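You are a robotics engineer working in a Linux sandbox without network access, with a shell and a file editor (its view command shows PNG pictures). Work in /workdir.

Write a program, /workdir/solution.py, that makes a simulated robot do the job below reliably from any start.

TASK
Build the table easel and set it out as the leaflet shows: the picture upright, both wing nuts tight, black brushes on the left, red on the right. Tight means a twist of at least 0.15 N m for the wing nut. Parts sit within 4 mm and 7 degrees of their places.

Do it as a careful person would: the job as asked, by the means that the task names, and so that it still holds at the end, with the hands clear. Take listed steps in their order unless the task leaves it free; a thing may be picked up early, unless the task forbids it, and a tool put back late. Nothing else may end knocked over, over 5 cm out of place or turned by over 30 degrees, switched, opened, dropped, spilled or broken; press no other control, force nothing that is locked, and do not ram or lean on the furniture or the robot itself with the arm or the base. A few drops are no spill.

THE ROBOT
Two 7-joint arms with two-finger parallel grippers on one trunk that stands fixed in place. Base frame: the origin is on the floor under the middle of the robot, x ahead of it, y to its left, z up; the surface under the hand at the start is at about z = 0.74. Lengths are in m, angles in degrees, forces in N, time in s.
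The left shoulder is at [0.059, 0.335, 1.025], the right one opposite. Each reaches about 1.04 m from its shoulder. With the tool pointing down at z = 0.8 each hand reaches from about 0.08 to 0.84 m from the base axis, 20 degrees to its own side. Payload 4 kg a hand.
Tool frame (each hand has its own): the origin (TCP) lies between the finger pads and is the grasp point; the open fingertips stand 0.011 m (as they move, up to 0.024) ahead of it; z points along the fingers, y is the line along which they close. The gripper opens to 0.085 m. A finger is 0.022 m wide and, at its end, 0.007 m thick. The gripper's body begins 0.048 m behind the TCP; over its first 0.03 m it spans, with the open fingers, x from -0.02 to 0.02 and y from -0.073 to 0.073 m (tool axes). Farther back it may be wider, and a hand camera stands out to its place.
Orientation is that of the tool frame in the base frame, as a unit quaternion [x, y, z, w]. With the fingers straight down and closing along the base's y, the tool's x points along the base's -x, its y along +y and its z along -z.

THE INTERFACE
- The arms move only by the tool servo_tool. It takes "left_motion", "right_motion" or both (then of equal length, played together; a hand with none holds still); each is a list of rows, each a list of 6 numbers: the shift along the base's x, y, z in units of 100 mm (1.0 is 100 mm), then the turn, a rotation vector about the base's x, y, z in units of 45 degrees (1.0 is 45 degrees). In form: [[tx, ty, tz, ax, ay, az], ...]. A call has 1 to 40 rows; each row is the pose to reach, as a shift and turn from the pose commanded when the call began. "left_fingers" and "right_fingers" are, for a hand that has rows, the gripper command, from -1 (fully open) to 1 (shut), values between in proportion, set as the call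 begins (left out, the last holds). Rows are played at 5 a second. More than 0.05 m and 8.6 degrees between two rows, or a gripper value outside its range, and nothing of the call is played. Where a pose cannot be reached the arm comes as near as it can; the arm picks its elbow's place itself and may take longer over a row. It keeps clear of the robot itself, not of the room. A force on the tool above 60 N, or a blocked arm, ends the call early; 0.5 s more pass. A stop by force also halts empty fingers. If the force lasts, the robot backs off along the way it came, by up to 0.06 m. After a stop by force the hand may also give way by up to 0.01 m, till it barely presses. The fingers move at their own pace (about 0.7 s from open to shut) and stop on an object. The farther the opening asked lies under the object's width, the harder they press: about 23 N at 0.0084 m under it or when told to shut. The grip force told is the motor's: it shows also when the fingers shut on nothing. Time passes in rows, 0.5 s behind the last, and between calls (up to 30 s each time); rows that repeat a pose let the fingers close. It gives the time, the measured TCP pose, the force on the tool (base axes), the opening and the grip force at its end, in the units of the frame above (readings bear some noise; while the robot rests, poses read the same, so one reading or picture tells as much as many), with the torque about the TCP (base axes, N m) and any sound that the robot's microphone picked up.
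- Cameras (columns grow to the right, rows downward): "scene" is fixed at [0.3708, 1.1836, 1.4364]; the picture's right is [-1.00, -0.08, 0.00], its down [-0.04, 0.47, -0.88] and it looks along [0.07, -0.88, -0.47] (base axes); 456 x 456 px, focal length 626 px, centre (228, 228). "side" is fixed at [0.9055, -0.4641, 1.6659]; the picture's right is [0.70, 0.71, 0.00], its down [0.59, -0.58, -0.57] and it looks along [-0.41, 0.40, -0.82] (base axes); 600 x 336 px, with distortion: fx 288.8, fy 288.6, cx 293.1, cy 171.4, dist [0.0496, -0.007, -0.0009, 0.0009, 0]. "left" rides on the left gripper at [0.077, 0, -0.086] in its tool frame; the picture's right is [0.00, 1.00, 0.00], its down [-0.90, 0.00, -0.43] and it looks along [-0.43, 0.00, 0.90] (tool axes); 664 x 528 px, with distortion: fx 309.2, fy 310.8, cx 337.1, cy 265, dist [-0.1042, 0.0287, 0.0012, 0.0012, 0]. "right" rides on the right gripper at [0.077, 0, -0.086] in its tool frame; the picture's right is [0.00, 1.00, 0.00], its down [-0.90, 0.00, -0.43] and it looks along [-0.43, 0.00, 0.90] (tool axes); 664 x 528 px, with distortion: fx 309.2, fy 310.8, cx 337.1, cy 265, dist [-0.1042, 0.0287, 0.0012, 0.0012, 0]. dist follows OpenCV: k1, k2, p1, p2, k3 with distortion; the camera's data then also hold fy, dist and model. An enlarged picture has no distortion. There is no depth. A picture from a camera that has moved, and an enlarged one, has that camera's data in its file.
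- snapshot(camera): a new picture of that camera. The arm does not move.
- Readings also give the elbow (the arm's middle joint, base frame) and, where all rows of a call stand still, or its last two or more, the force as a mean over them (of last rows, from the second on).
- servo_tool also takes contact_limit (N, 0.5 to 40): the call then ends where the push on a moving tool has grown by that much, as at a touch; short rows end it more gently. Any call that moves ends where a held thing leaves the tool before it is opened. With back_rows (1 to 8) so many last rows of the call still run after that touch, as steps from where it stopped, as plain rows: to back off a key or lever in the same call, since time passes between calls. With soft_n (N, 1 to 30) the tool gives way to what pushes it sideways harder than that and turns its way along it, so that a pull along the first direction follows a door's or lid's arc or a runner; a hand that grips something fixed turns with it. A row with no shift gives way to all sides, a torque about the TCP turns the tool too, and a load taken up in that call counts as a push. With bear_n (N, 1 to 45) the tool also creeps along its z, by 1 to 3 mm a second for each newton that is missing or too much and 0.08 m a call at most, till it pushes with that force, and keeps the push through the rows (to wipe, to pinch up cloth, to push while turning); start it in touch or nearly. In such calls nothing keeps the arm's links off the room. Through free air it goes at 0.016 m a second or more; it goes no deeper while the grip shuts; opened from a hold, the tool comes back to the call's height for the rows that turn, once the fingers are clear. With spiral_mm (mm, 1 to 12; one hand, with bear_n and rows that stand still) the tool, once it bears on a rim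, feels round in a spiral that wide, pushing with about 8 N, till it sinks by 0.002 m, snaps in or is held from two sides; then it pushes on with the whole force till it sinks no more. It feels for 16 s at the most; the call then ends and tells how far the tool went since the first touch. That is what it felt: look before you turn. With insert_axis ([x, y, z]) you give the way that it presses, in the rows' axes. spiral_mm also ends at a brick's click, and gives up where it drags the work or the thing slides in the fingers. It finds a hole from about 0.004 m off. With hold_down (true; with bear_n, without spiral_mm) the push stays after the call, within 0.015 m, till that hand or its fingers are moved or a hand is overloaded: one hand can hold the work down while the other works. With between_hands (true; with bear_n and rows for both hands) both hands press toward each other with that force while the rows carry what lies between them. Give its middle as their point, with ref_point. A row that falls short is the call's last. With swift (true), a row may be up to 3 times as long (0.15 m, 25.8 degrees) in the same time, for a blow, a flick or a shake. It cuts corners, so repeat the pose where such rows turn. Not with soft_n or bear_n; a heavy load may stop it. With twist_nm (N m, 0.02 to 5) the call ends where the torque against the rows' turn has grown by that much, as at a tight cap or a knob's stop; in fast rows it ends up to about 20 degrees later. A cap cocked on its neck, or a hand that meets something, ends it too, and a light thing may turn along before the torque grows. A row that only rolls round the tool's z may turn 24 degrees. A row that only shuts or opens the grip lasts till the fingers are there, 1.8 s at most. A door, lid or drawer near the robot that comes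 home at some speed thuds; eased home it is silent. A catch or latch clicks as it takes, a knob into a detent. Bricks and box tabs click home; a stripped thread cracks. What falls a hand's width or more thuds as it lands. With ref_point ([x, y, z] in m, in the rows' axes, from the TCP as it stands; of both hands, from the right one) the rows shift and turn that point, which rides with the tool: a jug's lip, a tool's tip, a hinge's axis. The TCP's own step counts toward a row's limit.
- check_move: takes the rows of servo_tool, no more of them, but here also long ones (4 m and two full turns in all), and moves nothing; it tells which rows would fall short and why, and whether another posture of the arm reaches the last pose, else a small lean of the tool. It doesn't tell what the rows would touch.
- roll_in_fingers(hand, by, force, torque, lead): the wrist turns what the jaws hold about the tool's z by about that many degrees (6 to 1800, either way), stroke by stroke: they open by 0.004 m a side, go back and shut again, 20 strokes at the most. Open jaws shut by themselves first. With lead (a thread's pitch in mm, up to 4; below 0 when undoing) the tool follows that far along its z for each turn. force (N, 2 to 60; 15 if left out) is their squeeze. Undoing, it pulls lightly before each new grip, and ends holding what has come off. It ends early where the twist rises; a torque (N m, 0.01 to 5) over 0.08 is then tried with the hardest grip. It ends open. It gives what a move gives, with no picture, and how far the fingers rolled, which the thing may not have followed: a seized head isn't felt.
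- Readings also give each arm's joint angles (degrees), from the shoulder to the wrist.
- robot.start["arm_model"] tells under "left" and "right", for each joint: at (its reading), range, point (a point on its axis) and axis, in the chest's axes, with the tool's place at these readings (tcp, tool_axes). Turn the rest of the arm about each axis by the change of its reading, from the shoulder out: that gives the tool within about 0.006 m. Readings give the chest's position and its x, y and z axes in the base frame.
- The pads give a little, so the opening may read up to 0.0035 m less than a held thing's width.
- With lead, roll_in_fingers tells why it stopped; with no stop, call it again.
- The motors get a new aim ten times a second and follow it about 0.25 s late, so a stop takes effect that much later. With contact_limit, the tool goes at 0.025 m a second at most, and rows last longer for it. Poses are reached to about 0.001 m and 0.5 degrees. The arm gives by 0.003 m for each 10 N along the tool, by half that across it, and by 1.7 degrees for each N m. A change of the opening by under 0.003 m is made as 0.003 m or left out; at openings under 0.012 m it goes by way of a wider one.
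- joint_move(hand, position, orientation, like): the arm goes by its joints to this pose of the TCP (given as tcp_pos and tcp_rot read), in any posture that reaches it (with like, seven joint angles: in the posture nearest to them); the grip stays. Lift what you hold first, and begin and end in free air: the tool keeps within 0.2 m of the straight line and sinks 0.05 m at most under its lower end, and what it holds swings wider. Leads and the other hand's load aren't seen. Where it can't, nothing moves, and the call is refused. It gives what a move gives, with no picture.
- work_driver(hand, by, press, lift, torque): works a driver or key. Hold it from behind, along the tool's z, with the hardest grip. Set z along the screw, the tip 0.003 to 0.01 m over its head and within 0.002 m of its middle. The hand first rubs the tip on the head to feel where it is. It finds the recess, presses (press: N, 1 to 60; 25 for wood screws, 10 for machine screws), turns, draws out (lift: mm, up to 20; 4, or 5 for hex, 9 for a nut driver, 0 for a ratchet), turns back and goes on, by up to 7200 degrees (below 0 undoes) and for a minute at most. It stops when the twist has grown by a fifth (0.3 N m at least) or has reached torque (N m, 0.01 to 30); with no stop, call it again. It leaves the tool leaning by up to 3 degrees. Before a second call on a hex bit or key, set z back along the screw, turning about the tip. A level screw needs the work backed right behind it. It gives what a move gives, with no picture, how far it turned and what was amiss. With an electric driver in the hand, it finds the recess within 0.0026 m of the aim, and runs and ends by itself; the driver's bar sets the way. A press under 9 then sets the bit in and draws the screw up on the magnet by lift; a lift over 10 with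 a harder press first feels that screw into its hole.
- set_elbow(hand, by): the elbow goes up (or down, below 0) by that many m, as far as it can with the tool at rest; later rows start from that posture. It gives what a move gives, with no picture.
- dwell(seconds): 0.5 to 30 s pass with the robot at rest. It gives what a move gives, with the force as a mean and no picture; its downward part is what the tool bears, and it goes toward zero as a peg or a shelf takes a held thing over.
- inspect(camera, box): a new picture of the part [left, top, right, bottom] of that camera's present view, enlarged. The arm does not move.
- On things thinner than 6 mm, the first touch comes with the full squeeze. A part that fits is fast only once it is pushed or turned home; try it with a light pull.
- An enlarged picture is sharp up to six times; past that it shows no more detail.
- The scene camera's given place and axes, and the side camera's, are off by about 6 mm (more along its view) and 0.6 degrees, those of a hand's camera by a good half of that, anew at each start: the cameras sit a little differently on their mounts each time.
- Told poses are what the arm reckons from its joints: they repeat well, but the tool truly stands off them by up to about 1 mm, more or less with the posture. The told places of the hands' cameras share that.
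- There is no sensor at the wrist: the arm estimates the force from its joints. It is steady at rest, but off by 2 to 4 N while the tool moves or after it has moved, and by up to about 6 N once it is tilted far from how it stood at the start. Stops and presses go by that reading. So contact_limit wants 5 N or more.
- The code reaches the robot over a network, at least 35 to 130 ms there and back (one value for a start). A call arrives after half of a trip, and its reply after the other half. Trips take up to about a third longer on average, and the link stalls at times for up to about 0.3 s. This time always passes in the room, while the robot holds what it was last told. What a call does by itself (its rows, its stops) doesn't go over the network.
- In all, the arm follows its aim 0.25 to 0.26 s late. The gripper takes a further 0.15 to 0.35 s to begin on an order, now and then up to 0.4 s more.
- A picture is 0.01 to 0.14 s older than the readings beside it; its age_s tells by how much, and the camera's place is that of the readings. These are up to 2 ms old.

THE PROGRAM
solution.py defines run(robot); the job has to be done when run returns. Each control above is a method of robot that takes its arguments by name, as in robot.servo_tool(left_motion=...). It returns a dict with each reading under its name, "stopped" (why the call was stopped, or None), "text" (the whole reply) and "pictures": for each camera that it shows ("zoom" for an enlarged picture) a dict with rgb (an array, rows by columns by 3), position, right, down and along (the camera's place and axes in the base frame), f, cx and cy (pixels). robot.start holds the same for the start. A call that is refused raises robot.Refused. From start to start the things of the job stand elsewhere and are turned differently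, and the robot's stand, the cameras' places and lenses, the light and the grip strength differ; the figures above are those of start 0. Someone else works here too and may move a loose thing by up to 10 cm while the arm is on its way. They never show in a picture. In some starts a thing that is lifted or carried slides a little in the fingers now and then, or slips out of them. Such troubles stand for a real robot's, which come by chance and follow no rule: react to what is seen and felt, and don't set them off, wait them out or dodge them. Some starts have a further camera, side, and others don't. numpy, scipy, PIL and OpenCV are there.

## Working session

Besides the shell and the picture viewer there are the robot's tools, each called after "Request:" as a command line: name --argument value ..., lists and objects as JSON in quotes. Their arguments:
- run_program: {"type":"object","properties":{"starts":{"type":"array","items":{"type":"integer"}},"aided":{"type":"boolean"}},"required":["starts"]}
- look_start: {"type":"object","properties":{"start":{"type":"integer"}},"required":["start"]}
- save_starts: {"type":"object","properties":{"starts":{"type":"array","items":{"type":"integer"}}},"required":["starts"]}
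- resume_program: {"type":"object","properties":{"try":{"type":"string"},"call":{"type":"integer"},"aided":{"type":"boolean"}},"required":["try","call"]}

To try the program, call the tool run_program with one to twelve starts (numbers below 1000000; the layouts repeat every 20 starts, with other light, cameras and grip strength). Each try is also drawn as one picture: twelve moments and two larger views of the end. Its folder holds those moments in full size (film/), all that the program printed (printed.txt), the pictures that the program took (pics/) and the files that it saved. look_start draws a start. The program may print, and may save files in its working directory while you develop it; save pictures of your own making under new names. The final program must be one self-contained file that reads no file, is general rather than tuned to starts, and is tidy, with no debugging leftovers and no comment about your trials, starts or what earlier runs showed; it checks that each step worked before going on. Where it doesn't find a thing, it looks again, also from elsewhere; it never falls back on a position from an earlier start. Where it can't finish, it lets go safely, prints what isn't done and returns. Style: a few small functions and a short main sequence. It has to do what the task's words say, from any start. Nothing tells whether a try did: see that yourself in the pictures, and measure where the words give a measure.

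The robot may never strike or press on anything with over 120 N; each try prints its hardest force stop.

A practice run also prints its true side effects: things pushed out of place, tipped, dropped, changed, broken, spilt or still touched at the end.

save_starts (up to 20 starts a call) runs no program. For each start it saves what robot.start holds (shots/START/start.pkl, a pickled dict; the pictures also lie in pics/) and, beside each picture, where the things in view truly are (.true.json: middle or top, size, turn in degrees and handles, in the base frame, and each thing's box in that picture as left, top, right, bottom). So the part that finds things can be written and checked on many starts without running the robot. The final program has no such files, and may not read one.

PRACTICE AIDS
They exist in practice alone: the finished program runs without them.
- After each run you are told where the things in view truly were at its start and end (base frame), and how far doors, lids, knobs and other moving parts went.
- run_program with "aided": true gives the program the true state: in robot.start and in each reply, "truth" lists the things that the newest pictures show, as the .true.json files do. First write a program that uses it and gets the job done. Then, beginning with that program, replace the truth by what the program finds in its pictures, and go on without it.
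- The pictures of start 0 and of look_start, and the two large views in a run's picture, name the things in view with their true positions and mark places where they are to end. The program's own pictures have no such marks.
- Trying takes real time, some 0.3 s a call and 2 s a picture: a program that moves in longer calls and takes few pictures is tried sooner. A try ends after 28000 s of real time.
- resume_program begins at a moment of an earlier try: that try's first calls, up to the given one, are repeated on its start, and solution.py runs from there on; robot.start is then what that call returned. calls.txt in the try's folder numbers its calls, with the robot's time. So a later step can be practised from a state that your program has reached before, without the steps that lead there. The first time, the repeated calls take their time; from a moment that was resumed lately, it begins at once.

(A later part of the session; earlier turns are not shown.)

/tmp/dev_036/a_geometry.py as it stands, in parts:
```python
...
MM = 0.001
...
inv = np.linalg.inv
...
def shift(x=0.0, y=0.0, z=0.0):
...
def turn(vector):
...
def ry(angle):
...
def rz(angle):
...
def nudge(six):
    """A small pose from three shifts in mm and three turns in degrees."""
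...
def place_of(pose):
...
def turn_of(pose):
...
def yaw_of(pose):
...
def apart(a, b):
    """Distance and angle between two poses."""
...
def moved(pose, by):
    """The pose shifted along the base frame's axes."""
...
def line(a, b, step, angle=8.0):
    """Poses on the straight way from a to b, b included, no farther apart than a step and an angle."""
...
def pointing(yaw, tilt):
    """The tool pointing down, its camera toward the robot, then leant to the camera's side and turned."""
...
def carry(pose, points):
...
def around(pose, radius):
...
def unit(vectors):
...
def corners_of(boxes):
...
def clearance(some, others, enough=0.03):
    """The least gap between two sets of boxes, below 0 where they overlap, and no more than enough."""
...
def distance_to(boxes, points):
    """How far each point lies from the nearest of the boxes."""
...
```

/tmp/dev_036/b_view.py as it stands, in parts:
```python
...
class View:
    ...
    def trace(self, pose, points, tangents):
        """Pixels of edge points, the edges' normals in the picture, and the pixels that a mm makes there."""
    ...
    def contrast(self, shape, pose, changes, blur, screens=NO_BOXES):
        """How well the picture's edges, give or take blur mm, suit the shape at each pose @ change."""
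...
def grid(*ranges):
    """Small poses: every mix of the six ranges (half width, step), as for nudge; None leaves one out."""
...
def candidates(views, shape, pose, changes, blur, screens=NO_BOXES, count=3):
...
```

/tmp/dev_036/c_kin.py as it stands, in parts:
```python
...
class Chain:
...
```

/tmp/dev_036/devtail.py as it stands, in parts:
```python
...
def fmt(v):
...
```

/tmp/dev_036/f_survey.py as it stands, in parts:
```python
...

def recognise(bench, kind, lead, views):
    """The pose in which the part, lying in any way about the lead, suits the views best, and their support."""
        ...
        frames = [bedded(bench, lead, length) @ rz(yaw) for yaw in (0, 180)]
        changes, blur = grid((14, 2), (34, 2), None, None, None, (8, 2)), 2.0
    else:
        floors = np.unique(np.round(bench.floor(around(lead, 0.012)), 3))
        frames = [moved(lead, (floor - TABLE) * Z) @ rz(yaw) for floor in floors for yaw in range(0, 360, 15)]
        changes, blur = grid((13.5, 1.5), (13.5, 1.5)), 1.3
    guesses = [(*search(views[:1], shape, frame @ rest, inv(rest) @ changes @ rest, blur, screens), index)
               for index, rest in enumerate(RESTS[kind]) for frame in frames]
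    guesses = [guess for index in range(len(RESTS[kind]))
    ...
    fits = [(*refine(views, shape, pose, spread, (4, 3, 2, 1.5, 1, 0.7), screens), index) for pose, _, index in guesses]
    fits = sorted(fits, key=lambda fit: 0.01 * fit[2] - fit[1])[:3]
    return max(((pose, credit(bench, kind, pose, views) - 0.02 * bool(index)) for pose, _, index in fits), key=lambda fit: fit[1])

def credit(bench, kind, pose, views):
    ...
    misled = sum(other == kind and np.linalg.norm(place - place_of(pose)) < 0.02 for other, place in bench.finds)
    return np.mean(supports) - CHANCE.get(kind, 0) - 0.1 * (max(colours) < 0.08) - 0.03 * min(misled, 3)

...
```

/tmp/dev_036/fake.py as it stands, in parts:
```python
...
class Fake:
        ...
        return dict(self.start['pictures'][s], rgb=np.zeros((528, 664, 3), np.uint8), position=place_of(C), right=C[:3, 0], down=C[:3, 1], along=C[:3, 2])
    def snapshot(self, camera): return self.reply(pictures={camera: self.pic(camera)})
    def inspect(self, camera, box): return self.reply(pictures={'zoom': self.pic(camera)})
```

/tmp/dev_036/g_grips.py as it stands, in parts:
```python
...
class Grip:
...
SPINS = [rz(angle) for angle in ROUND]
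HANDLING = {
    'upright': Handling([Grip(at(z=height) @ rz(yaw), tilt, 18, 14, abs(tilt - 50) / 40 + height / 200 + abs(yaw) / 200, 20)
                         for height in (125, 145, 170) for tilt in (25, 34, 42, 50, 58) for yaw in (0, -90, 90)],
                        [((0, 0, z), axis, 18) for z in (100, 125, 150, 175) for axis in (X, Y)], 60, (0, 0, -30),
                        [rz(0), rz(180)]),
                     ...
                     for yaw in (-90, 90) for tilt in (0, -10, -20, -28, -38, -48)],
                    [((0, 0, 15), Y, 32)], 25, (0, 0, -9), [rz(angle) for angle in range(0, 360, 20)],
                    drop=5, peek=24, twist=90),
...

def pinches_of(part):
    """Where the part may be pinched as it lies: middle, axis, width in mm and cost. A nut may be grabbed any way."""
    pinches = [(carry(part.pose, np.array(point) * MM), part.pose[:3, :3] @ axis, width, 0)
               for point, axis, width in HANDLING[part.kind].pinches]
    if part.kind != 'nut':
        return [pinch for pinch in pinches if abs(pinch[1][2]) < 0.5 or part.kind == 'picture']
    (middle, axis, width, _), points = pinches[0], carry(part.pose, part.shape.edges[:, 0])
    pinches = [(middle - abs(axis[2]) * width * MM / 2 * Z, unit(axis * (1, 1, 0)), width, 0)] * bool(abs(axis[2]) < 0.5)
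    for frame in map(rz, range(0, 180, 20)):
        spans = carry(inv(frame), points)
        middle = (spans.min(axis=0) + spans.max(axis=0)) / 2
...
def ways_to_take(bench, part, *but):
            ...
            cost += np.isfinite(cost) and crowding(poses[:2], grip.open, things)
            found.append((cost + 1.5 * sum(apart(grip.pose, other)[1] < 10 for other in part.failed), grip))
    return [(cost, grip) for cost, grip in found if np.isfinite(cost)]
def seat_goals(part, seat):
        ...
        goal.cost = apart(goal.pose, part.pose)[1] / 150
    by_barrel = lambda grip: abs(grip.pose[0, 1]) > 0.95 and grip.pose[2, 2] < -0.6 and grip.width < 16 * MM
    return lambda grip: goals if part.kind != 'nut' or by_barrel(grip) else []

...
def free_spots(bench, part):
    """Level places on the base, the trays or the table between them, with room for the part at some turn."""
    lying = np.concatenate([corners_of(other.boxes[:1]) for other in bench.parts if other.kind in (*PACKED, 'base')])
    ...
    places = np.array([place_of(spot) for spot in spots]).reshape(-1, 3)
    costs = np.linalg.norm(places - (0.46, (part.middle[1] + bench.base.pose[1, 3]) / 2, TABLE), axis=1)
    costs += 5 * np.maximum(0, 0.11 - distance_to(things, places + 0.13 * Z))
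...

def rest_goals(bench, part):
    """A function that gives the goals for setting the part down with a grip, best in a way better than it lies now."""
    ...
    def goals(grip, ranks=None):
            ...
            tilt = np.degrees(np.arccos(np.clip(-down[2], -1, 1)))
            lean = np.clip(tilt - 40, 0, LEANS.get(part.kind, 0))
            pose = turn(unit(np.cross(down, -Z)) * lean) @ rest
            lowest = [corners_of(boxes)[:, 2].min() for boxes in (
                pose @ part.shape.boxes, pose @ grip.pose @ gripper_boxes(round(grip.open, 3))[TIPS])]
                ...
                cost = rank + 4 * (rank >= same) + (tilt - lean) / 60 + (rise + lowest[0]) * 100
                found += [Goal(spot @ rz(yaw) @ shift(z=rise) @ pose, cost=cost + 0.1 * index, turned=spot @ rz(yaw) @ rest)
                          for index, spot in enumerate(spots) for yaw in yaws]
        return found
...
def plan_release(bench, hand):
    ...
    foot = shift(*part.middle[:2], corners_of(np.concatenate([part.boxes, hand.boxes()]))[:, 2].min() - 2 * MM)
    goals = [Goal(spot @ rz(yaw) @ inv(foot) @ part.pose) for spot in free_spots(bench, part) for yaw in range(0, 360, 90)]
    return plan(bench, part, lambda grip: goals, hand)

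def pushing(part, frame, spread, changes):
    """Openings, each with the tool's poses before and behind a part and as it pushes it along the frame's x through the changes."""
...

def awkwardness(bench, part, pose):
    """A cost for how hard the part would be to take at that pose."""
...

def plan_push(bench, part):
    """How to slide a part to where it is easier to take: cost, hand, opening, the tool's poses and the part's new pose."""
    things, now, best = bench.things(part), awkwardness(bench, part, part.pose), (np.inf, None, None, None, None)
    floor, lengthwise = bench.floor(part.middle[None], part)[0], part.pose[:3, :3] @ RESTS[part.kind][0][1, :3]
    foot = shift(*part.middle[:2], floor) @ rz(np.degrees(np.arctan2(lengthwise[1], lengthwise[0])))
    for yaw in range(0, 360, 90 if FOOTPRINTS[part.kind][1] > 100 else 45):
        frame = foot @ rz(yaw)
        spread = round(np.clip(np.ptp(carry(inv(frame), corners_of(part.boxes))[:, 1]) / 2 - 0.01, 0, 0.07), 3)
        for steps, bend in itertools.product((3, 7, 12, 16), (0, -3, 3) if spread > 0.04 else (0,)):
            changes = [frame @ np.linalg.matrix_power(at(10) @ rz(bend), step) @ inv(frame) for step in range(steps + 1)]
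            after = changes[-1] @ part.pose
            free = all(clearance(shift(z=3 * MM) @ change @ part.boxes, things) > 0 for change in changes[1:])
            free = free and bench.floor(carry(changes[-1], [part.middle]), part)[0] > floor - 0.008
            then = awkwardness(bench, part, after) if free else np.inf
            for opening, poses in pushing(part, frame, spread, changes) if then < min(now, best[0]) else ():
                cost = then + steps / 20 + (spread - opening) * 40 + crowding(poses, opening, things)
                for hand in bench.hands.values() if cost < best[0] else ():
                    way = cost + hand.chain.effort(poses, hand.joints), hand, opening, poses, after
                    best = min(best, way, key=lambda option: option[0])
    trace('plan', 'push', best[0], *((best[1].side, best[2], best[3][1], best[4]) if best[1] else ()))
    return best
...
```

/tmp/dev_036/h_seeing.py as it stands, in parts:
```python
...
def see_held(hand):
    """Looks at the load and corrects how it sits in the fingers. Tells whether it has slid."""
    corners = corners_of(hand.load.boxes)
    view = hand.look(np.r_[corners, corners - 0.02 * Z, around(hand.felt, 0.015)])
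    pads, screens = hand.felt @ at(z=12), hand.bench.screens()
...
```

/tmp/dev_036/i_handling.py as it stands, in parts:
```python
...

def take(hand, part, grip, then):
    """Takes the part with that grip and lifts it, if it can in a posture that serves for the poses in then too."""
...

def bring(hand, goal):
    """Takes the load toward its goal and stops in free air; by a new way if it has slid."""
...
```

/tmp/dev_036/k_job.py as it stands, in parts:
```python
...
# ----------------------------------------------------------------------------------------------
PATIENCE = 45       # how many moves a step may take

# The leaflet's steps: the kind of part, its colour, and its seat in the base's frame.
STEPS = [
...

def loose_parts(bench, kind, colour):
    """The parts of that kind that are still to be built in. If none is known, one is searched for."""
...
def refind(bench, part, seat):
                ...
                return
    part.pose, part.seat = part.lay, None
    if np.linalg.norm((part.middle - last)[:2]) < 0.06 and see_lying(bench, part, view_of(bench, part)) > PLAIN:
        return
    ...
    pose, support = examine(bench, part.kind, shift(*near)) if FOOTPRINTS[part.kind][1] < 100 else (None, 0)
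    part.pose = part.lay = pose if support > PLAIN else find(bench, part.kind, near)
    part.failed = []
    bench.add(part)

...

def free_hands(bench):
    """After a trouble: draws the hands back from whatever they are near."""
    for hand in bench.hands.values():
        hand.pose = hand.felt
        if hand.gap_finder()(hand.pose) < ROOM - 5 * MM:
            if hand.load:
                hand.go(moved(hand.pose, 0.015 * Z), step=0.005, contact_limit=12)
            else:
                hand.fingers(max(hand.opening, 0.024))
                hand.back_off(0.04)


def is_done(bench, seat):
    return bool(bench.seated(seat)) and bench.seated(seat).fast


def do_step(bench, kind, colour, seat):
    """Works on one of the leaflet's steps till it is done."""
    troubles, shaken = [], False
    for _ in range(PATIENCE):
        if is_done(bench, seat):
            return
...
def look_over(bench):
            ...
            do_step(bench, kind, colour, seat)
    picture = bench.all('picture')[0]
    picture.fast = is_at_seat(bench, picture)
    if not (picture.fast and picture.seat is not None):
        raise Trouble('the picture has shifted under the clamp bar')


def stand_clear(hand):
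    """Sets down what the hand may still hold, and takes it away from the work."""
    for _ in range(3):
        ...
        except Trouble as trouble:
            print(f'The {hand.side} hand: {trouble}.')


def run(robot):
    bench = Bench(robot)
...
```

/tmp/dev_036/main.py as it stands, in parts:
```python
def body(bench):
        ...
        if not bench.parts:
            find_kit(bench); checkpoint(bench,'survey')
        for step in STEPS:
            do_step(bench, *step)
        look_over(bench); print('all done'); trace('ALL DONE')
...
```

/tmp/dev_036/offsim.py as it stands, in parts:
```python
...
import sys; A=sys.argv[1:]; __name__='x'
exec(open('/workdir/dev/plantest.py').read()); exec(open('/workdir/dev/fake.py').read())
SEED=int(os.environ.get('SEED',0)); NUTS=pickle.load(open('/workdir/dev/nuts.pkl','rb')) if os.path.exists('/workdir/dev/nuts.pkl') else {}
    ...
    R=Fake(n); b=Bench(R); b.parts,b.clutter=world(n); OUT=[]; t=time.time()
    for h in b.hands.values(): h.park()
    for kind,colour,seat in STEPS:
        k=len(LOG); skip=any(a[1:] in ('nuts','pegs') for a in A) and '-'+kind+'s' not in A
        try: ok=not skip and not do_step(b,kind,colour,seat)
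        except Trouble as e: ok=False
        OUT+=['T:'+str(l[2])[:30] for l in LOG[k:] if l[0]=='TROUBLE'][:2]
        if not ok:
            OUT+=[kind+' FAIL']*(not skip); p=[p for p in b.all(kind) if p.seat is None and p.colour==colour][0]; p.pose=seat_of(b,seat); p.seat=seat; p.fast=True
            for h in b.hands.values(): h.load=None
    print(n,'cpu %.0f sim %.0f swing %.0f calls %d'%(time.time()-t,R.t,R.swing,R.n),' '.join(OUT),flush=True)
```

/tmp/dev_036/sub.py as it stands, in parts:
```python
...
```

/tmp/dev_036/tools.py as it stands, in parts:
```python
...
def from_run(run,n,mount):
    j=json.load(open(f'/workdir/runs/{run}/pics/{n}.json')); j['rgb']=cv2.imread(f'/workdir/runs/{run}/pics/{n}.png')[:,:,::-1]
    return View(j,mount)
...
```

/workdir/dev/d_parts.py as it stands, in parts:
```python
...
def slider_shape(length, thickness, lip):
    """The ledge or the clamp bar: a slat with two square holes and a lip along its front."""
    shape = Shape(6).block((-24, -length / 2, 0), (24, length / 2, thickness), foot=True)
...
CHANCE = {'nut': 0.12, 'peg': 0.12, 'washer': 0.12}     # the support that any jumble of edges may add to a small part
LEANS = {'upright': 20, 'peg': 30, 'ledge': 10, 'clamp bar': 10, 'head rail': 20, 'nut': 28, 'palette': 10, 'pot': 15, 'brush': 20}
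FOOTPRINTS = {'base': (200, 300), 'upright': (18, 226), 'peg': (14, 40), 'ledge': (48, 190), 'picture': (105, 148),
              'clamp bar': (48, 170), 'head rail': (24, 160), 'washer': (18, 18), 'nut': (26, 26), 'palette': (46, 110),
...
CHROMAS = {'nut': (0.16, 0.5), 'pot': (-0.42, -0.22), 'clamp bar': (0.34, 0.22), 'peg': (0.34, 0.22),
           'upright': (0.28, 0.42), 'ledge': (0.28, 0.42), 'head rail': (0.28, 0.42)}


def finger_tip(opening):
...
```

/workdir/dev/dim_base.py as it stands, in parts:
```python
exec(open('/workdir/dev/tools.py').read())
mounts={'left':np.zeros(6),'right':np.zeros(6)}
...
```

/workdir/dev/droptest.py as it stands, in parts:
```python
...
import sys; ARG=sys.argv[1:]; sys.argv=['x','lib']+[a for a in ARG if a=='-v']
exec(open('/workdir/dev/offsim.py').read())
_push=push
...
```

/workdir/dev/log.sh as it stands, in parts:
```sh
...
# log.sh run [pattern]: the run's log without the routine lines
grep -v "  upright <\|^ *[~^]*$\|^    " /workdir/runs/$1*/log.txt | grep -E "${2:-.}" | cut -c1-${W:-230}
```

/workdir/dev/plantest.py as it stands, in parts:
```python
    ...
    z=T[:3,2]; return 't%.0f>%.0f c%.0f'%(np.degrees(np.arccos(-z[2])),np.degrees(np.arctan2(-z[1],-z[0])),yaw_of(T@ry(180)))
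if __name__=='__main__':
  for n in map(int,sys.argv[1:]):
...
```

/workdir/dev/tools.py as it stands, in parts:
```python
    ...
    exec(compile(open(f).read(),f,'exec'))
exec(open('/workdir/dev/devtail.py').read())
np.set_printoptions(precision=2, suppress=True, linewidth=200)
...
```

```bash
cd /workdir; cat > /tmp/e2.py <<'E'
exec(open('/workdir/dev/sub.py').read())
sub('f_survey.py',"""        changes, blur = grid((14, 2), (34, 2), None, None, None, (8, 2)), 2.0
""","""        changes, blur = grid((14, 2), (34, 2), None, None, None, (8, 2)), 2.0
        rocks = grid((6, 2), None, (8, 2), None, (24, 4))
""")
sub('f_survey.py',"""        changes, blur = grid((13.5, 1.5), (13.5, 1.5)), 1.3
""","""        changes, blur = grid((13.5, 1.5), (13.5, 1.5)), 1.3
        rocks = grid((3, 1.5), (3, 1.5), (4, 2), (20, 10), (20, 10))
""")
sub('f_survey.py',"""    fits = sorted(fits, key=lambda fit: 0.01 * fit[2] - fit[1])[:3]
""","""    fits = [(*relocate(views, shape, pose, spread, inv(RESTS[kind][index]) @ rocks @ RESTS[kind][index], screens), index)
            for pose, _, index in sorted(fits, key=lambda fit: 0.01 * fit[2] - fit[1])[:3]]
""")
E
python3 /tmp/e2.py; cat > /tmp/r1.py <<'E'
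exec(open('/workdir/dev/tools.py').read())
import re
def test(run,kind,pairs):
    D=load_run(run); ns=[l['n'] for l in D['looks']]
    for n in pairs:
        vs=[view_at(D,k) for k in (ns[ns.index(n)-1],n)]; b=bench_at(D,vs[1].state)
        L=[l for l in open(D['dir']+'/log.txt') if l.startswith('[%d '%n) and 'recognise' in l][0]
        p=np.array(re.search(r'<(.*?)\|(.*?)>',L).group(1).split()+re.search(r'\|(.*?)>',L).group(1).split(),float); P=nudge(p)
        c=carry(P,corners_of(SHAPES[kind].boxes).mean(0)); lead=shift(c[0]+.004,c[1]-.004,TABLE)@rz(yaw_of(P)*(kind!='nut'))
        print(run,n,L.split('recognise')[1].strip()); t=time.time(); pose,s=recognise(b,kind,lead,vs); print('  ->',fmt(pose),'%.2f'%s,'%.0fs'%(time.time()-t))
if __name__=='__main__':
    for run,kind in (('036_start86','clamp bar'),):
        print(sorted({int(l[1:].split()[0]) for l in open('/workdir/runs/'+run+'/log.txt') if 'recognise '+kind in l})[:12])
    test('036_start86','clamp bar',[467,834]); test('036_start97','nut',[953,969])
E
python3 /tmp/r1.py 2>&1 | cut -c1-150
```

```text
[467, 472, 477, 484, 504, 514, 519, 529, 542, 556, 566, 571]
036_start86 467 clamp bar <648.2 290.6 748.7|0.4 13.9 -5.0> [0.51 0.75] [0.31 0.45] -3.15
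[0 0s] recognise clamp bar <648.0 290.6 748.0|0.5 15.9 -5.0> [0.56 0.73] [0.26 0.45] -3.01
[0 0s] recognise clamp bar <648.0 290.6 748.0|0.5 15.9 -5.0> [0.56 0.73] [0.26 0.45] -3.01
[0 0s] recognise clamp bar <648.0 290.6 748.0|0.5 15.9 -5.0> [0.56 0.73] [0.26 0.45] -3.01
  -> <648.0 290.6 748.0|0.5 15.9 -5.0> 0.65 3s
036_start86 834 clamp bar <648.0 289.8 757.4|7.6 172.8 -0.3> [0.7  0.56] [0.47 0.34] -4.67
[0 0s] recognise clamp bar <647.7 286.9 757.3|7.7 172.0 -0.5> [0.71 0.6 ] [0.44 0.32] -4.92
[0 0s] recognise clamp bar <644.2 290.1 748.5|0.9 21.7 -5.1> [0.82 0.93] [0.57 0.29] -0.609
[0 0s] recognise clamp bar <644.2 290.1 748.5|0.9 21.7 -5.1> [0.82 0.93] [0.57 0.29] -0.609
  -> <644.2 290.1 748.5|0.9 21.7 -5.1> 0.87 2s
036_start97 953 nut <448.6 -92.6 741.5|7.4 2.8 -94.1> [0.74 0.46] [0.22 0.2 ] 0.748
[0 0s] recognise nut <445.1 -94.0 757.8|124.7 -129.4 -2.1> [0.95 0.92] [0.24 0.16] 0.491
[0 0s] recognise nut <445.1 -94.0 757.8|-128.6 -124.1 0.5> [0.95 0.94] [0.26 0.14] 0.499
[0 0s] recognise nut <445.2 -93.8 757.8|138.2 -112.5 -0.8> [0.79 0.67] [0.25 0.13] 0.427
  -> <445.1 -94.0 757.8|-128.6 -124.1 0.5> 0.80 4s
036_start97 969 nut <444.0 -91.1 741.3|9.4 -6.5 87.1> [0.78 0.53] [0.07 0.29] 0.313
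[0 0s] recognise nut <445.1 -93.8 757.8|-124.2 130.2 0.9> [0.95 0.94] [0.14 0.36] 0.712
[0 0s] recognise nut <445.1 -93.8 757.8|-124.1 130.2 0.9> [0.95 0.93] [0.14 0.36] 0.711
[0 0s] recognise nut <445.1 -93.8 757.8|-129.8 -123.8 -0.1> [0.95 0.93] [0.14 0.36] 0.702
  -> <445.1 -93.8 757.8|-124.2 130.2 0.9> 0.81 4s
```

```bash
cd /workdir; cat > /tmp/r2.py <<'E'
exec(open('/workdir/dev/tools.py').read())
D=load_run('036_start86'); ns=[l['n'] for l in D['looks']]; n=467
vs=[view_at(D,k) for k in (ns[ns.index(n)-1],n)]; b=bench_at(D,vs[1].state); S=SHAPES['clamp bar']; sc=b.screens()
T=nudge([644.2,290.1,748.5,.9,21.7,-5.1]); W=nudge([648,290.6,748,.5,15.9,-5]); sp=np.repeat((3,400/170),3)
for P in (T,W):
    p,s=refine(vs,S,P,sp,(2,1,.7),sc); print(fmt(p),s,credit(b,'clamp bar',p,vs),[v.contrast(S,p,grid(),1.2,sc) for v in vs])
print(backing(vs,S,T,W,sc),backing(vs,S,W,T,sc))
R=RESTS['clamp bar'][0]
for g,s in candidates(vs,S,W,inv(R)@grid((6,2),None,(8,2),None,(24,4))@R,1.2,sc,6):
    p,s2=refine(vs,S,g,sp,(2,1,.7),sc); print(fmt(g),'%.2f'%s,fmt(p),'%.2f'%s2,'%.2f %.2f'%(backing(vs,S,p,W,sc),backing(vs,S,W,p,sc)))
sheet([draw(v,[(S,T)],1) for v in vs],2)
E
python3 /tmp/r2.py | cut -c1-150
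```

```text
[0 0s] recognise clamp bar <644.6 290.9 749.3|0.9 21.6 -4.9> [0.9  0.81] [0.26 0.5 ] 0.218
<644.6 290.9 749.3|0.9 21.6 -4.9> 0.8785310734463276 0.8544823232323233 [array([0.91], dtype=float32), array([0.84], dtype=float32)]
[0 0s] recognise clamp bar <648.0 290.6 747.7|0.6 16.3 -5.0> [0.56 0.65] [0.24 0.44] -3.22
<648.0 290.6 747.7|0.6 16.3 -5.0> 0.6128133704735376 0.607122905027933 [array([0.69], dtype=float32), array([0.66], dtype=float32)]
0.34065934065934067 0.5740072202166066
<644.5 290.9 750.4|0.7 19.9 -5.0> 0.89 <644.6 290.9 749.3|0.9 21.6 -4.9> 0.88 0.78 0.54
<643.3 291.0 752.5|1.0 27.9 -5.0> 0.83 <644.3 291.0 750.6|1.0 23.7 -4.9> 0.74 0.65 0.58
<644.5 290.9 748.4|0.9 23.9 -5.0> 0.82 <644.6 290.9 749.3|0.9 21.6 -4.9> 0.88 0.76 0.54
<646.0 290.8 746.2|0.7 19.9 -5.0> 0.77 <644.6 290.9 749.3|0.9 21.6 -4.9> 0.88 0.79 0.54
<646.0 290.8 748.2|0.5 15.9 -5.0> 0.76 <644.6 290.9 749.3|0.9 21.5 -4.9> 0.88 0.79 0.54
<647.0 290.7 744.1|0.1 7.9 -5.0> 0.72 <647.0 291.6 741.9|0.8 8.4 -4.7> 0.45 0.40 0.57
```

View /tmp/a.png

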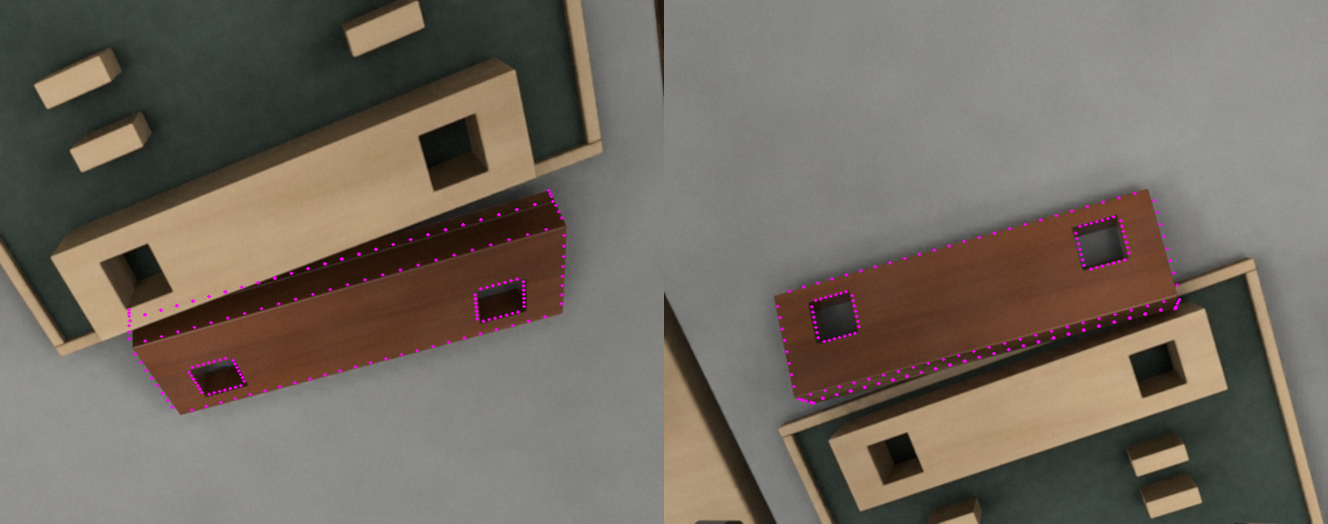

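```bash
cd /workdir; cat > /tmp/e3.py <<'E'
exec(open('/workdir/dev/sub.py').read())
between('f_survey.py',"    fits = [(*relocate(views, shape, pose, spread, inv(RESTS","    return max(((pose, credit",'''    fits = sorted(fits, key=lambda fit: 0.01 * fit[2] - fit[1])[:3]
    fits += [(*refine(views, shape, guess, spread, (2, 1, 0.7), screens), index) for pose, _, index in fits
             for guess, _ in candidates(views, shape, pose, inv(RESTS[kind][index]) @ rocks @ RESTS[kind][index], 1.2, screens)]
    fits = sorted(fits, key=lambda fit: 0.01 * fit[2] - fit[1])[:4]
''')
sub('f_survey.py',"0.1 * (max(colours) < 0.08)","0.1 * (max(colours) < HUES.get(kind, 0.08))")
sub('d_parts.py',"""           'upright': (0.28, 0.42), 'ledge': (0.28, 0.42), 'head rail': (0.28, 0.42)}
""","""           'upright': (0.28, 0.42), 'ledge': (0.28, 0.42), 'head rail': (0.28, 0.42)}
HUES = {'clamp bar': 0.2}       # the least match in colour, where it has to tell a part from the trays' wood
""")
sub('d_parts.py',"""LEANS = {'upright': 20, 'peg': 30, 'ledge': 10, 'clamp bar': 10, 'head rail': 20, 'nut': 28, 'palette': 10, 'pot': 15, 'brush': 20}
""","""# How far a part may lean, about its x and its y, as it is let go, and still drop into its rest.
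LEANS = {'upright': (20, 20), 'peg': (30, 30), 'ledge': (10, 52), 'picture': (1, 1), 'clamp bar': (10, 52), 'head rail': (20, 50),
         'washer': (1, 1), 'nut': (28, 28), 'palette': (10, 52), 'pot': (15, 15), 'brush': (20, 20)}
""")
# ---- grips
sub('g_grips.py',"""            lean = np.clip(tilt - 40, 0, LEANS.get(part.kind, 0))
            pose = turn(unit(np.cross(down, -Z)) * lean) @ rest
""","""            axis, leans = unit(np.cross(down, -Z) + 1e-9), LEANS[part.kind] if rank == 0 else min(LEANS[part.kind])
            lean = np.clip(tilt - 40, 0, 1 / np.linalg.norm(axis[:2] / leans))
            pose = turn(axis * lean) @ rest
""")
sub('g_grips.py',"""                found += [Goal(spot @ rz(yaw) @ shift(z=rise) @ pose, cost=cost + 0.1 * index, turned=spot @ rz(yaw) @ rest)
                          for index, spot in enumerate(spots) for yaw in yaws]""","""                found += [Goal(spot @ rz(yaw) @ shift(z=rise) @ pose, cost=cost + more, turned=spot @ rz(yaw) @ rest)
                          for spot, more in spots for yaw in yaws]""")
sub('g_grips.py',"for spot in free_spots(bench, part) for yaw in range(0, 360, 90)]","for spot, _ in free_spots(bench, part) for yaw in range(0, 360, 90)]")
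sub('g_grips.py',"with room for the part at some turn.","with room for the part at some turn, and their costs.")
between('g_grips.py',"    costs = np.linalg.norm(places - (0.46","def rest_goals",'''    costs = 3 * np.linalg.norm(places - (0.46, (part.middle[1] + bench.base.pose[1, 3]) / 2, TABLE), axis=1)
    costs += 15 * np.maximum(0, 0.11 - distance_to(things, places + 0.13 * Z))
    costs += 60 * np.maximum(0, width + 0.028 * (length < 0.04) - bench.distances(places + 0.008 * Z))
    found = []
    for index in np.argsort(costs):
        if len(found) < 14 and all(apart(spots[index], other)[0] > 0.075 for other, _ in found):
            found += [(spots[index], costs[index] - costs.min())] * bool(clearance((spots[index] @ room)[None], things) > 0)
    return found


''')
sub('g_grips.py',"by_barrel = lambda grip: abs(grip.pose[0, 1]) > 0.95 and grip.pose[2, 2] < -0.6 and grip.width < 16 * MM\n    return lambda grip: goals if part.kind != 'nut' or by_barrel(grip) else []",
 """
    def goals_for(grip):
        by_barrel = abs(grip.pose[0, 1]) > 0.95 and grip.pose[2, 2] < -0.6 and grip.width < 16 * MM
        return goals if not grip.blind and (by_barrel or part.kind != 'nut') else []
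    return goals_for""")
sub('g_grips.py',"    \n    def goals_for","\n    def goals_for")
sub('g_grips.py',"""                    [((0, 0, 15), Y, 32)], 25,""","""                    [((0, 0, 15), Y, 32), ((0, 0, 9), Z, 18)], 25,""")
between('g_grips.py',"def pinches_of","    for frame in map(rz, range(0, 180, 20))",'''def pinches_of(part):
    """Where the part may be pinched as it lies: middle, axis, width in mm and cost. A nut may be grabbed any way."""
    pinches = [(carry(part.pose, np.array(point) * MM), part.pose[:3, :3] @ axis, width, 0)
               for point, axis, width in HANDLING[part.kind].pinches]
    pinches = [pinch for pinch in pinches if abs(pinch[1][2]) < 0.5 or part.kind == 'picture']
    if part.kind != 'nut':
        return pinches
    pinches = [(middle - abs(axis[2]) * width * MM / 2 * Z, unit(axis * (1, 1, 0)), width, 0) for middle, axis, width, _ in pinches]
    points = carry(part.pose, part.shape.edges[:, 0])
''')
sub('g_grips.py',"cost + 1.5 * sum(apart(grip.pose, other)[1] < 10 for other in part.failed)","cost + 2.5 * sum(apart(grip.pose, other)[1] < 17 for other in part.failed)")
sub('g_grips.py',"""HANDLING = {
""","""HANDLING = {
    'base': Handling([Grip(SOCKETS @ at(z=-10) @ rz(yaw), tilt, 42, 8, abs(tilt) / 60, 12) for yaw in (-90, 90) for tilt in (0, -20, 20)],
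                     [], 0, (0, 0, -1)),
""")
between('g_grips.py',"def pushing(","def awkwardness",'''def pushing(part, frame, changes):
    """Ways to push a part along the frame's x through the changes: cost, opening and the tool's poses from before it on."""
    spread = round(np.clip(np.ptp(carry(inv(frame), corners_of(part.boxes))[:, 1]) / 2 - 0.01, 0, 0.07), 3)
    bent = apart(changes[0], changes[-1])[1] > 1
    for opening, yaw, tilt in itertools.product({spread, 0}, (0, 180), (0, 25, -25, 45, -45)) if spread > 0.04 or not bent else ():
        gripper, touch = gripper_boxes(opening), frame @ pointing(yaw, tilt)
        touch = moved(touch, (frame[2, 3] + 2 * MM - corners_of(touch @ gripper[TIPS])[:, 2].min()) * Z)
        while clearance(touch @ gripper, part.boxes) <= 0:
            touch = moved(touch, -2 * MM * frame[:3, 0])
        start = moved(touch, -7 * MM * frame[:3, 0])
        yield (spread - opening) * 40, opening, [start @ shift(z=-READY), start, *(change @ touch for change in changes)]


def dragging(part, changes):
    """Like pushing, with the shut fingertips bearing down on the part. The opening is given as None."""
    for yaw, tilt in itertools.product(range(0, 360, 45), (0, 20, -20, 40, -40)) if apart(changes[0], changes[-1])[1] < 1 else ():
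        touch = shift(*part.middle) @ pointing(yaw, tilt) @ at(-11 * np.sign(tilt), 0, -finger_tip(0))
        while clearance(touch @ gripper_boxes(0), part.boxes) <= 0:
            touch = moved(touch, MM * Z)
        start = moved(touch, 4 * MM * Z)
        yield 1 + abs(tilt) / 40, None, [start @ shift(z=-READY), start, *(change @ touch for change in changes)]


''')
between('g_grips.py',"        frame = foot @ rz(yaw)\n","    trace('plan', 'push'",'''        frame = foot @ rz(yaw)
        for steps, bend in itertools.product((3, 7, 12, 16), (0, -3, 3) if FOOTPRINTS[part.kind][1] > 100 else (0,)):
            changes = [frame @ np.linalg.matrix_power(at(10) @ rz(bend), step) @ inv(frame) for step in range(steps + 1)]
            after = changes[-1] @ part.pose
            free = all(clearance(shift(z=3 * MM) @ change @ part.boxes, things) > 0 for change in changes[1:])
            free = free and bench.floor(carry(changes[-1], [part.middle]), part)[0] > floor - 0.008
            then = awkwardness(bench, part, after) + steps / 20 if free else np.inf
            ways = [*pushing(part, frame, changes), *dragging(part, changes)] if then < min(now, best[0]) else []
            for cost, opening, poses in sorted(ways, key=lambda way: way[0]):
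                cost += then + (crowding(poses, opening or 0, things) if then + cost < best[0] else np.inf)
                for hand in bench.hands.values() if cost < best[0] else ():
                    way = cost + hand.chain.effort(poses, hand.joints), hand, opening, poses, after
                    best = min(best, way, key=lambda option: option[0])
''')
sub('g_grips.py',"def plan_push(bench, part):","def plan_push(bench, part, anyhow):")
sub('g_grips.py',"    things, now, best = bench.things(part), awkwardness(bench, part, part.pose), (np.inf, None, None, None, None)\n",
"    things, now, best = bench.things(part), awkwardness(bench, part, part.pose) + 3 * anyhow, (np.inf, None, None, None, None)\n")
# ---- handling
between('i_handling.py',"def take(hand","def bring(",'''def grasp(hand, part, grip, then):
    """Shuts the fingers on the part with that grip, if it can in a posture that serves for the poses in then too."""
    hand.other.park()
    hand.fingers(grip.open)
    ready, *later = taking(part, grip)
    hand.mind_surroundings()
    alone, both = (hand.chain.effort([ready, *later, *more], hand.joints) for more in ([], then))
    part.failed.append(grip.pose)
    hand.travel(ready, later + then * bool(both < alone + 3))
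    view = hand.look(np.r_[corners_of(part.boxes), around(shift(*part.middle), 0.02)])
    doubt = CHANCE.get(part.kind, 0) * (2.2 if len(part.failed) == 1 else 1)
    if see_lying(hand.bench, part, view) - doubt < SURE - 0.04:
        raise Lost(part)
    part.lay, taken = part.pose, part.pose @ grip.pose
    hand.aim(taken @ shift(z=-0.03))
    if hand.creep(taken @ at(z=-3 * grip.grounded), taken[:3, 2], 0.005, 8) > 2.5 * MM:
        trace('met something')
        raise Lost(part)
    if grip.grounded:
        taken = touch_floor(hand, taken)
        hand.go(taken)
    hand.fingers(0)
    trace('gripped', hand.opening * 1000, grip.width * 1000, hand.force)
    if not (2 * MM if grip.blind else grip.width - 3.5 * MM) < hand.opening < grip.width + 2.5 * MM:
        hand.fingers(max(grip.open, hand.opening + 0.006))
        raise Lost(part)
    off = inv(hand.felt) @ taken
    hand.pick_up(part, shift(*place_of(off) * (1, 0, 1)) @ ry(turn_of(off)[1]) @ inv(grip.pose), grip.blind)


def take(hand, part, grip, then):
    """Grasps the part and lifts it. One that has often failed to come is slid elsewhere instead."""
    if len(part.failed) % 4 == 3:
        push(hand.bench, part)
    grasp(hand, part, grip, then)
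    lifted = taking(types.SimpleNamespace(kind=part.kind, pose=part.lay), grip)[2]
    hand.go(lifted, step=0.008)
    height = corners_of(part.boxes)[:, 2].min()
    see_held(hand)
    part.failed.pop()
    if corners_of(part.boxes)[:, 2].min() < height - 5 * MM:
        hand.go(moved(lifted, (height - corners_of(part.boxes)[:, 2].min()) * Z), step=0.008)


def push(bench, part):
    """Slides a part that cannot be taken where it lies: from behind it, or with the fingertips on top of it."""
    _, hand, opening, poses, after = plan_push(bench, part, bool(part.failed))
    part.failed.append(np.eye(4))
    if not hand:
        raise Lost(part)
    hand.other.park()
    hand.fingers(opening or 0)
    hand.travel(poses[0], poses[1:])
    if hand.creep(poses[1], poses[1][:3, 2], 0.005, 8) < 4 * MM:
        if opening is None:
            bearing = {'bear_n': 7, 'insert_axis': [0, 0, -1]}
            hand.follow([poses[2]] * 10, **bearing)
            hand.go(moved(hand.pose, place_of(poses[-1]) - place_of(poses[2])), step=0.004, **bearing)
            trace('dragged', place_of(hand.felt) * 1000, place_of(poses[-1]) * 1000, hand.force)
        else:
            hand.go(*poses[2:], step=0.005, contact_limit=12)
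        part.pose = part.lay = moved(after, (place_of(hand.felt) - place_of(poses[-1])) * (1, 1, 0))
        hand.go(moved(hand.felt, place_of(poses[1]) - place_of(poses[2])))
    hand.back_off(0.04)
    raise Lost(part)


def draw_near(bench):
    """Slides a base that stands far off a little toward the robot, so that the wing nuts come within easy reach."""
    base, things = bench.base, bench.things(bench.base)
    ways = [moved(np.eye(4), -distance * rz(yaw)[:3, 0]) for distance in (0.042, 0.03, 0.018) for yaw in (0, -20, 20, -40, 40)]
    goals = [Goal(way @ base.pose, hover=0, cost=100 * (0.042 + way[0, 3])) for way in ways
             if all(clearance(shift(z=2 * MM) @ pose @ base.boxes, np.delete(things, -1 - len(bench.clutter), axis=0)) > 6 * MM
                    for pose in line(base.pose, way @ base.pose, 0.01))]
    _, hand, grip, goal = plan(bench, base, lambda grip: goals)
    if hand:
        way = place_of(goal.pose) - place_of(base.pose)
        grasp(hand, base, grip, [goal.pose @ grip.pose])
        hand.go(moved(hand.pose, way), step=0.004, contact_limit=30)
        hand.let_go()
        hand.back_off(0.04)
        find_easel(hand)


''')
sub('h_seeing.py','''    corners = corners_of(hand.load.boxes)
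    view = hand.look(np.r_[corners, corners - 0.02 * Z''','''    if hand.blind:
        return False
    corners = corners_of(hand.load.boxes)
    view = hand.look(np.r_[corners, corners - 0.02 * Z''')
E
python3 /tmp/e3.py; grep -n "failed" dev/[a-z]_*.py | cut -c1-150
```

```text
dev/e_hand.py:38:        self.failed = []        # grips that did not work on it
dev/e_hand.py:135:        self.misses = 0                         # how often the hand has failed to put it in
dev/g_grips.py:166:            found.append((cost + 2.5 * sum(apart(grip.pose, other)[1] < 17 for other in part.failed), grip))
dev/i_handling.py:27:    part.failed.append(grip.pose)
dev/i_handling.py:30:    doubt = CHANCE.get(part.kind, 0) * (2.2 if len(part.failed) == 1 else 1)
dev/i_handling.py:51:    """Grasps the part and lifts it. One that has often failed to come is slid elsewhere instead."""
dev/i_handling.py:52:    if len(part.failed) % 4 == 3:
dev/i_handling.py:59:    part.failed.pop()
dev/i_handling.py:66:    _, hand, opening, poses, after = plan_push(bench, part, bool(part.failed))
dev/i_handling.py:67:    part.failed.append(np.eye(4))
dev/i_handling.py:338:    part.failed = []
dev/k_job.py:50:    part.failed = []
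```

```bash
cd /workdir; cat > /tmp/e4.py <<'E'
exec(open('/workdir/dev/sub.py').read())
sub('i_handling.py',"""    lifted = taking(types.SimpleNamespace(kind=part.kind, pose=part.lay), grip)[2]
""","""    lifted = moved(hand.pose, HANDLING[part.kind].lift * Z)
""")
sub('i_handling.py',"""    if see_lying(hand.bench, part, view) - doubt < SURE - 0.04:
""","""    if see_lying(hand.bench, part, view) - doubt < SURE - 0.04:
        part.failed[-1] = np.eye(4)
""")
between('i_handling.py',"def draw_near","def bring(",'''def draw_near(bench):
    """Slides the base a little toward the robot."""
    base = bench.base
    things = np.concatenate([bench.screens(base), bench.clutter])
    ways = [-distance * rz(yaw)[:3, 0] for distance in (0.042, 0.03, 0.018) for yaw in (0, -20, 20, -40, 40)]
    goals = [Goal(moved(base.pose, way), hover=0, cost=100 * (0.042 + way[0])) for way in ways
             if all(clearance(moved(base.pose, share * way) @ base.shape.boxes, things) > 6 * MM for share in (0.33, 0.67, 1))]
    _, hand, grip, goal = plan(bench, base, lambda grip: goals)
    if hand:
        way = place_of(goal.pose) - place_of(base.pose)
        grasp(hand, base, grip, [goal.pose @ grip.pose])
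        hand.load = None
        hand.go(moved(hand.pose, way), step=0.004, contact_limit=30)
        base.pose = hand.felt @ hand.hold
        hand.let_go()
        hand.back_off(0.04)
        find_easel(hand)


''')
sub('k_job.py',"see_lying(bench, part, view_of(bench, part)) > PLAIN:","see_lying(bench, part, view_of(bench, part)) > enough:")
sub('k_job.py',"    part.pose, part.seat = part.lay, None\n","    part.pose, part.seat, enough = part.lay, None, PLAIN + CHANCE.get(part.kind, 0)\n")
sub('k_job.py',"""    part.pose = part.lay = pose if support > PLAIN else find(bench, part.kind, near)
    part.failed = []
""","""    part.pose = pose if support > PLAIN else find(bench, part.kind, near)
    part.lay, part.failed = part.pose, part.failed * bool(apart(part.pose, part.lay)[0] < 0.01)
""")
between('k_job.py',"def free_hands","def is_done",'''def free_hands(bench):
    """After a trouble: draws the hands back from whatever they are near."""
    for hand in bench.hands.values():
        hand.pose = hand.felt
        if hand.gap_finder()(hand.pose) < ROOM - 5 * MM:
            if hand.load:
                hand.go(moved(hand.pose, 0.015 * Z), step=0.005, contact_limit=12)
            else:
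                hand.fingers(max(hand.opening, 0.024))
                hand.back_off(0.04)


def untangle(bench):
    """Parks the hands in whichever order works, at the last through strained postures too."""
    for bearable, hand in itertools.product((BEARABLE, 2 * BEARABLE, np.inf, BEARABLE), bench.hands.values()):
        hand.bearable = bearable
        with contextlib.suppress(Cramped):
            hand.park()


''')
sub('k_job.py',"""                free_hands(bench)
            advance""","""                free_hands(bench)
                if isinstance(troubles[-1], Cramped):
                    untangle(bench)
            advance""")
between('k_job.py',"    picture = bench.all('picture')[0]\n","def stand_clear",'''    picture = bench.all('picture')[0]
    seat, seen = picture.seat, is_at_seat(bench, picture)
    picture.seat, picture.fast = seat, seen and abs((inv(seat_of(bench, seat)) @ picture.pose)[1, 3]) < 4 * MM
    if not picture.fast:
        raise Trouble('the picture has shifted under the clamp bar')


''')
sub('k_job.py',"""            print(f'The {hand.side} hand: {trouble}.')
""","""            print(f'The {hand.side} hand: {trouble}.')
            with contextlib.suppress(Trouble):
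                untangle(hand.bench)
""")
sub('k_job.py',"""        find_kit(bench)
        for step""","""        find_kit(bench)
        bring_within_reach(bench)
        for step""")
sub('k_job.py',"def loose_parts(",'''def bring_within_reach(bench):
    """Draws a base that stands far off nearer, for the sake of the wing nuts. The job can go on without."""
    if bench.base.pose[0, 3] > FAR:
        with contextlib.suppress(Trouble):
            draw_near(bench)
        free_hands(bench)


def loose_parts(''')
sub('k_job.py',"PATIENCE = 45       # how many moves a step may take\n","PATIENCE = 45       # how many moves a step may take\nFAR = 0.545         # with the base farther ahead than this, the arms barely reach down on the wing nuts\n")
sub('main.py',"","") if 0 else 0
s=open('/workdir/dev/devtail.py').read().replace("find_kit(bench); checkpoint(bench,'survey')","find_kit(bench); checkpoint(bench,'survey'); bring_within_reach(bench); checkpoint(bench,'near')"); open('/workdir/dev/devtail.py','w').write(s)
s=open('/workdir/dev/main.py').read().replace("find_kit(bench); checkpoint(bench,'survey')","find_kit(bench); checkpoint(bench,'survey'); bring_within_reach(bench); checkpoint(bench,'near')"); open('/workdir/dev/main.py','w').write(s)
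E
python3 /tmp/e4.py; cat dev/main.py | head -5; ls runs/036_start81 runs/036_start81/film | head -40; grep -h "seated2 picture" runs/036*/log.txt | cut -c1-100
```

```text
def body(bench):
    try:
        if not bench.parts:
            find_kit(bench); checkpoint(bench,'survey'); bring_within_reach(bench); checkpoint(bench,'near')
        for step in STEPS:
runs/036_start81:
calls.txt
dev.pkl
film
film.png
log.txt
pics
printed.txt
solution.py

runs/036_start81/film:
00_0s.png
01_53s.png
02_102s.png
03_197s.png
04_301s.png
05_461s.png
06_675s.png
07_833s.png
08_1032s.png
09_1337s.png
10_1650s.png
11_1938s.png
[417 684s] seated2 picture <-0.6 0.3 -0.5|0.3 0.7 0.1> 0.943
[383 621s] seated2 picture <-0.7 0.3 -0.5|0.1 0.8 0.1> 0.93
[1210 1930s] seated2 picture <-0.1 -0.0 -0.2|0.0 -0.3 -0.4> 0.919
[452 746s] seated2 picture <-0.2 -0.2 -0.4|0.0 0.9 0.0> 0.971
[398 657s] seated2 picture <-0.0 0.2 0.2|0.0 0.1 0.1> 0.991
[1255 2061s] seated2 picture <0.8 0.3 -1.1|0.4 -0.5 0.0> 1
[411 687s] seated2 picture <-0.8 -0.7 0.1|-0.3 0.7 -0.1> 0.972
[1606 2886s] seated2 picture <0.7 -1.0 -1.4|-0.2 -0.1 -0.1> 0.894
[456 737s] seated2 picture <-2.4 -0.5 -0.2|-0.2 1.6 0.0> 0.918
[412 674s] seated2 picture <-0.8 -0.7 0.2|-0.1 0.7 -0.1> 0.935
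[1415 2425s] seated2 picture <0.4 -0.6 5.8|-0.2 -0.0 -0.1> 0.901
[387 621s] seated2 picture <-0.6 0.9 0.4|-0.1 0.6 0.0> 0.984
[370 592s] seated2 picture <-0.0 1.0 -0.3|-0.0 0.4 -0.1> 0.844
[1294 2066s] seated2 picture <0.3 0.3 0.0|0.1 0.1 -0.0> 0.893
[411 688s] seated2 picture <0.6 -0.6 -0.8|0.2 0.1 0.1> 0.992
[380 617s] seated2 picture <-0.5 0.6 0.1|0.1 0.6 0.2> 0.988
```

```bash
cd /workdir; python3 - <<'E'
s=open('dev/offsim.py').read()
s=s.replace("""    for h in b.hands.values(): h.park()
    for kind""","""    for h in b.hands.values(): h.park()
    x0=place_of(b.base.pose); R.width={s:.042 for s in SIDES if 0}; _g=grasp
    def grasp(hand,part,grip,then):
        _f=hand.fingers
        def f(o):
            if o==0: R.width[hand.side]=grip.width
            _f(o)
        hand.fingers=f
        try: _g(hand,part,grip,then)
        finally: del hand.fingers
    bring_within_reach(b); grasp=_g; OUT.append('pull %s'%np.round((place_of(b.base.pose)-x0)[:2]*1000))
    for kind""")
open('dev/offsim.py','w').write(s)
s=open('dev/fake.py').read()
s=s.replace("    def snapshot(","    def dwell(self, seconds): return self.reply()\n    def snapshot(")
open('dev/fake.py','w').write(s)
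E
(timeout 560 python3 dev/offsim.py -nuts 2 9 2>&1 | cut -c1-400) & (timeout 560 python3 dev/offsim.py -nuts 17 18 2>&1 | cut -c1-400); wait
```

```text
2 cpu 46 sim 298 swing 46 calls 180 pull [-42.  -0.] nut r8.6 nut r3.5 fork r20 fork r20 nut r10.5 nut r2.3 fork r12 fork r12
9 cpu 25 sim 306 swing 49 calls 187 pull [-30.  -0.] nut r8.4 nut r5.2 fork l20 fork l20 nut r5.5 nut r1.9 fork r16 fork r16
17 cpu 87 sim 322 swing 44 calls 189 pull [-42.   0.] nut r11.0 nut r4.5 nut r3.3 fork l12 fork l12 nut r4.3 nut r1.9 fork r12 fork r12
18 cpu 31 sim 283 swing 40 calls 170 pull [-42.  -0.] nut r6.1 nut r3.2 fork r16 nut r6.4 nut r2.1 fork r12 fork r12
```

```bash
cd /workdir; cat > /tmp/p2.py <<'E'
exec(open('/workdir/dev/tools.py').read())
_tr=trace
def trace(*a):
    if a[0]=='plan': _tr(*a)
def go(b,p,seat):
    for k in range(4):
        t=time.time(); c=plan_seat(b,p,seat_of(b,seat))
        if c[1]: print('seat ok'); return
        c=plan_rest(b,p,seat_of(b,seat),None)
        if c[1]: print('rest ok',time.time()-t); return
        c=plan_push(b,p,False); print(time.time()-t)
        if not c[1]: return
        p.pose=c[4]
D=load_run('036_start86'); k=min(k for k in D['states'] if k>467); b=bench_at(D,D['states'][k]); print(k,[p.kind for p in b.lost])
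for p in b.all('clamp bar'): b.parts.remove(p)
p=Part('clamp bar',nudge([644.6,290.9,749.3,.9,21.6,-4.9])); b.add(p); go(b,p,STEPS[6][2])
D=load_run('036_start80'); b=bench_at(D,D['states'][1061]); p=(b.all('palette')+b.lost)[0]
if p not in b.parts: b.parts.append(p)
print(fmt(p.pose)); go(b,p,STEPS[12][2])
E
python3 /tmp/p2.py 2>&1 | cut -c1-200
```

```text
820 []
[0 0s] plan clamp bar inf 0
[0 0s] plan clamp bar 14.8 18 left <-0.0 32.9 28.9|-110.4 -110.4 -29.6> <721.8 350.2 743.7|-14.1 0.0 179.4>
rest ok 7.156428813934326
Traceback (most recent call last):
  File "/tmp/p2.py", line 17, in <module>
    D=load_run('036_start80'); b=bench_at(D,D['states'][1061]); p=(b.all('palette')+b.lost)[0]
                                            ~~~~~~~~~~~^^^^^^
KeyError: 1061
```

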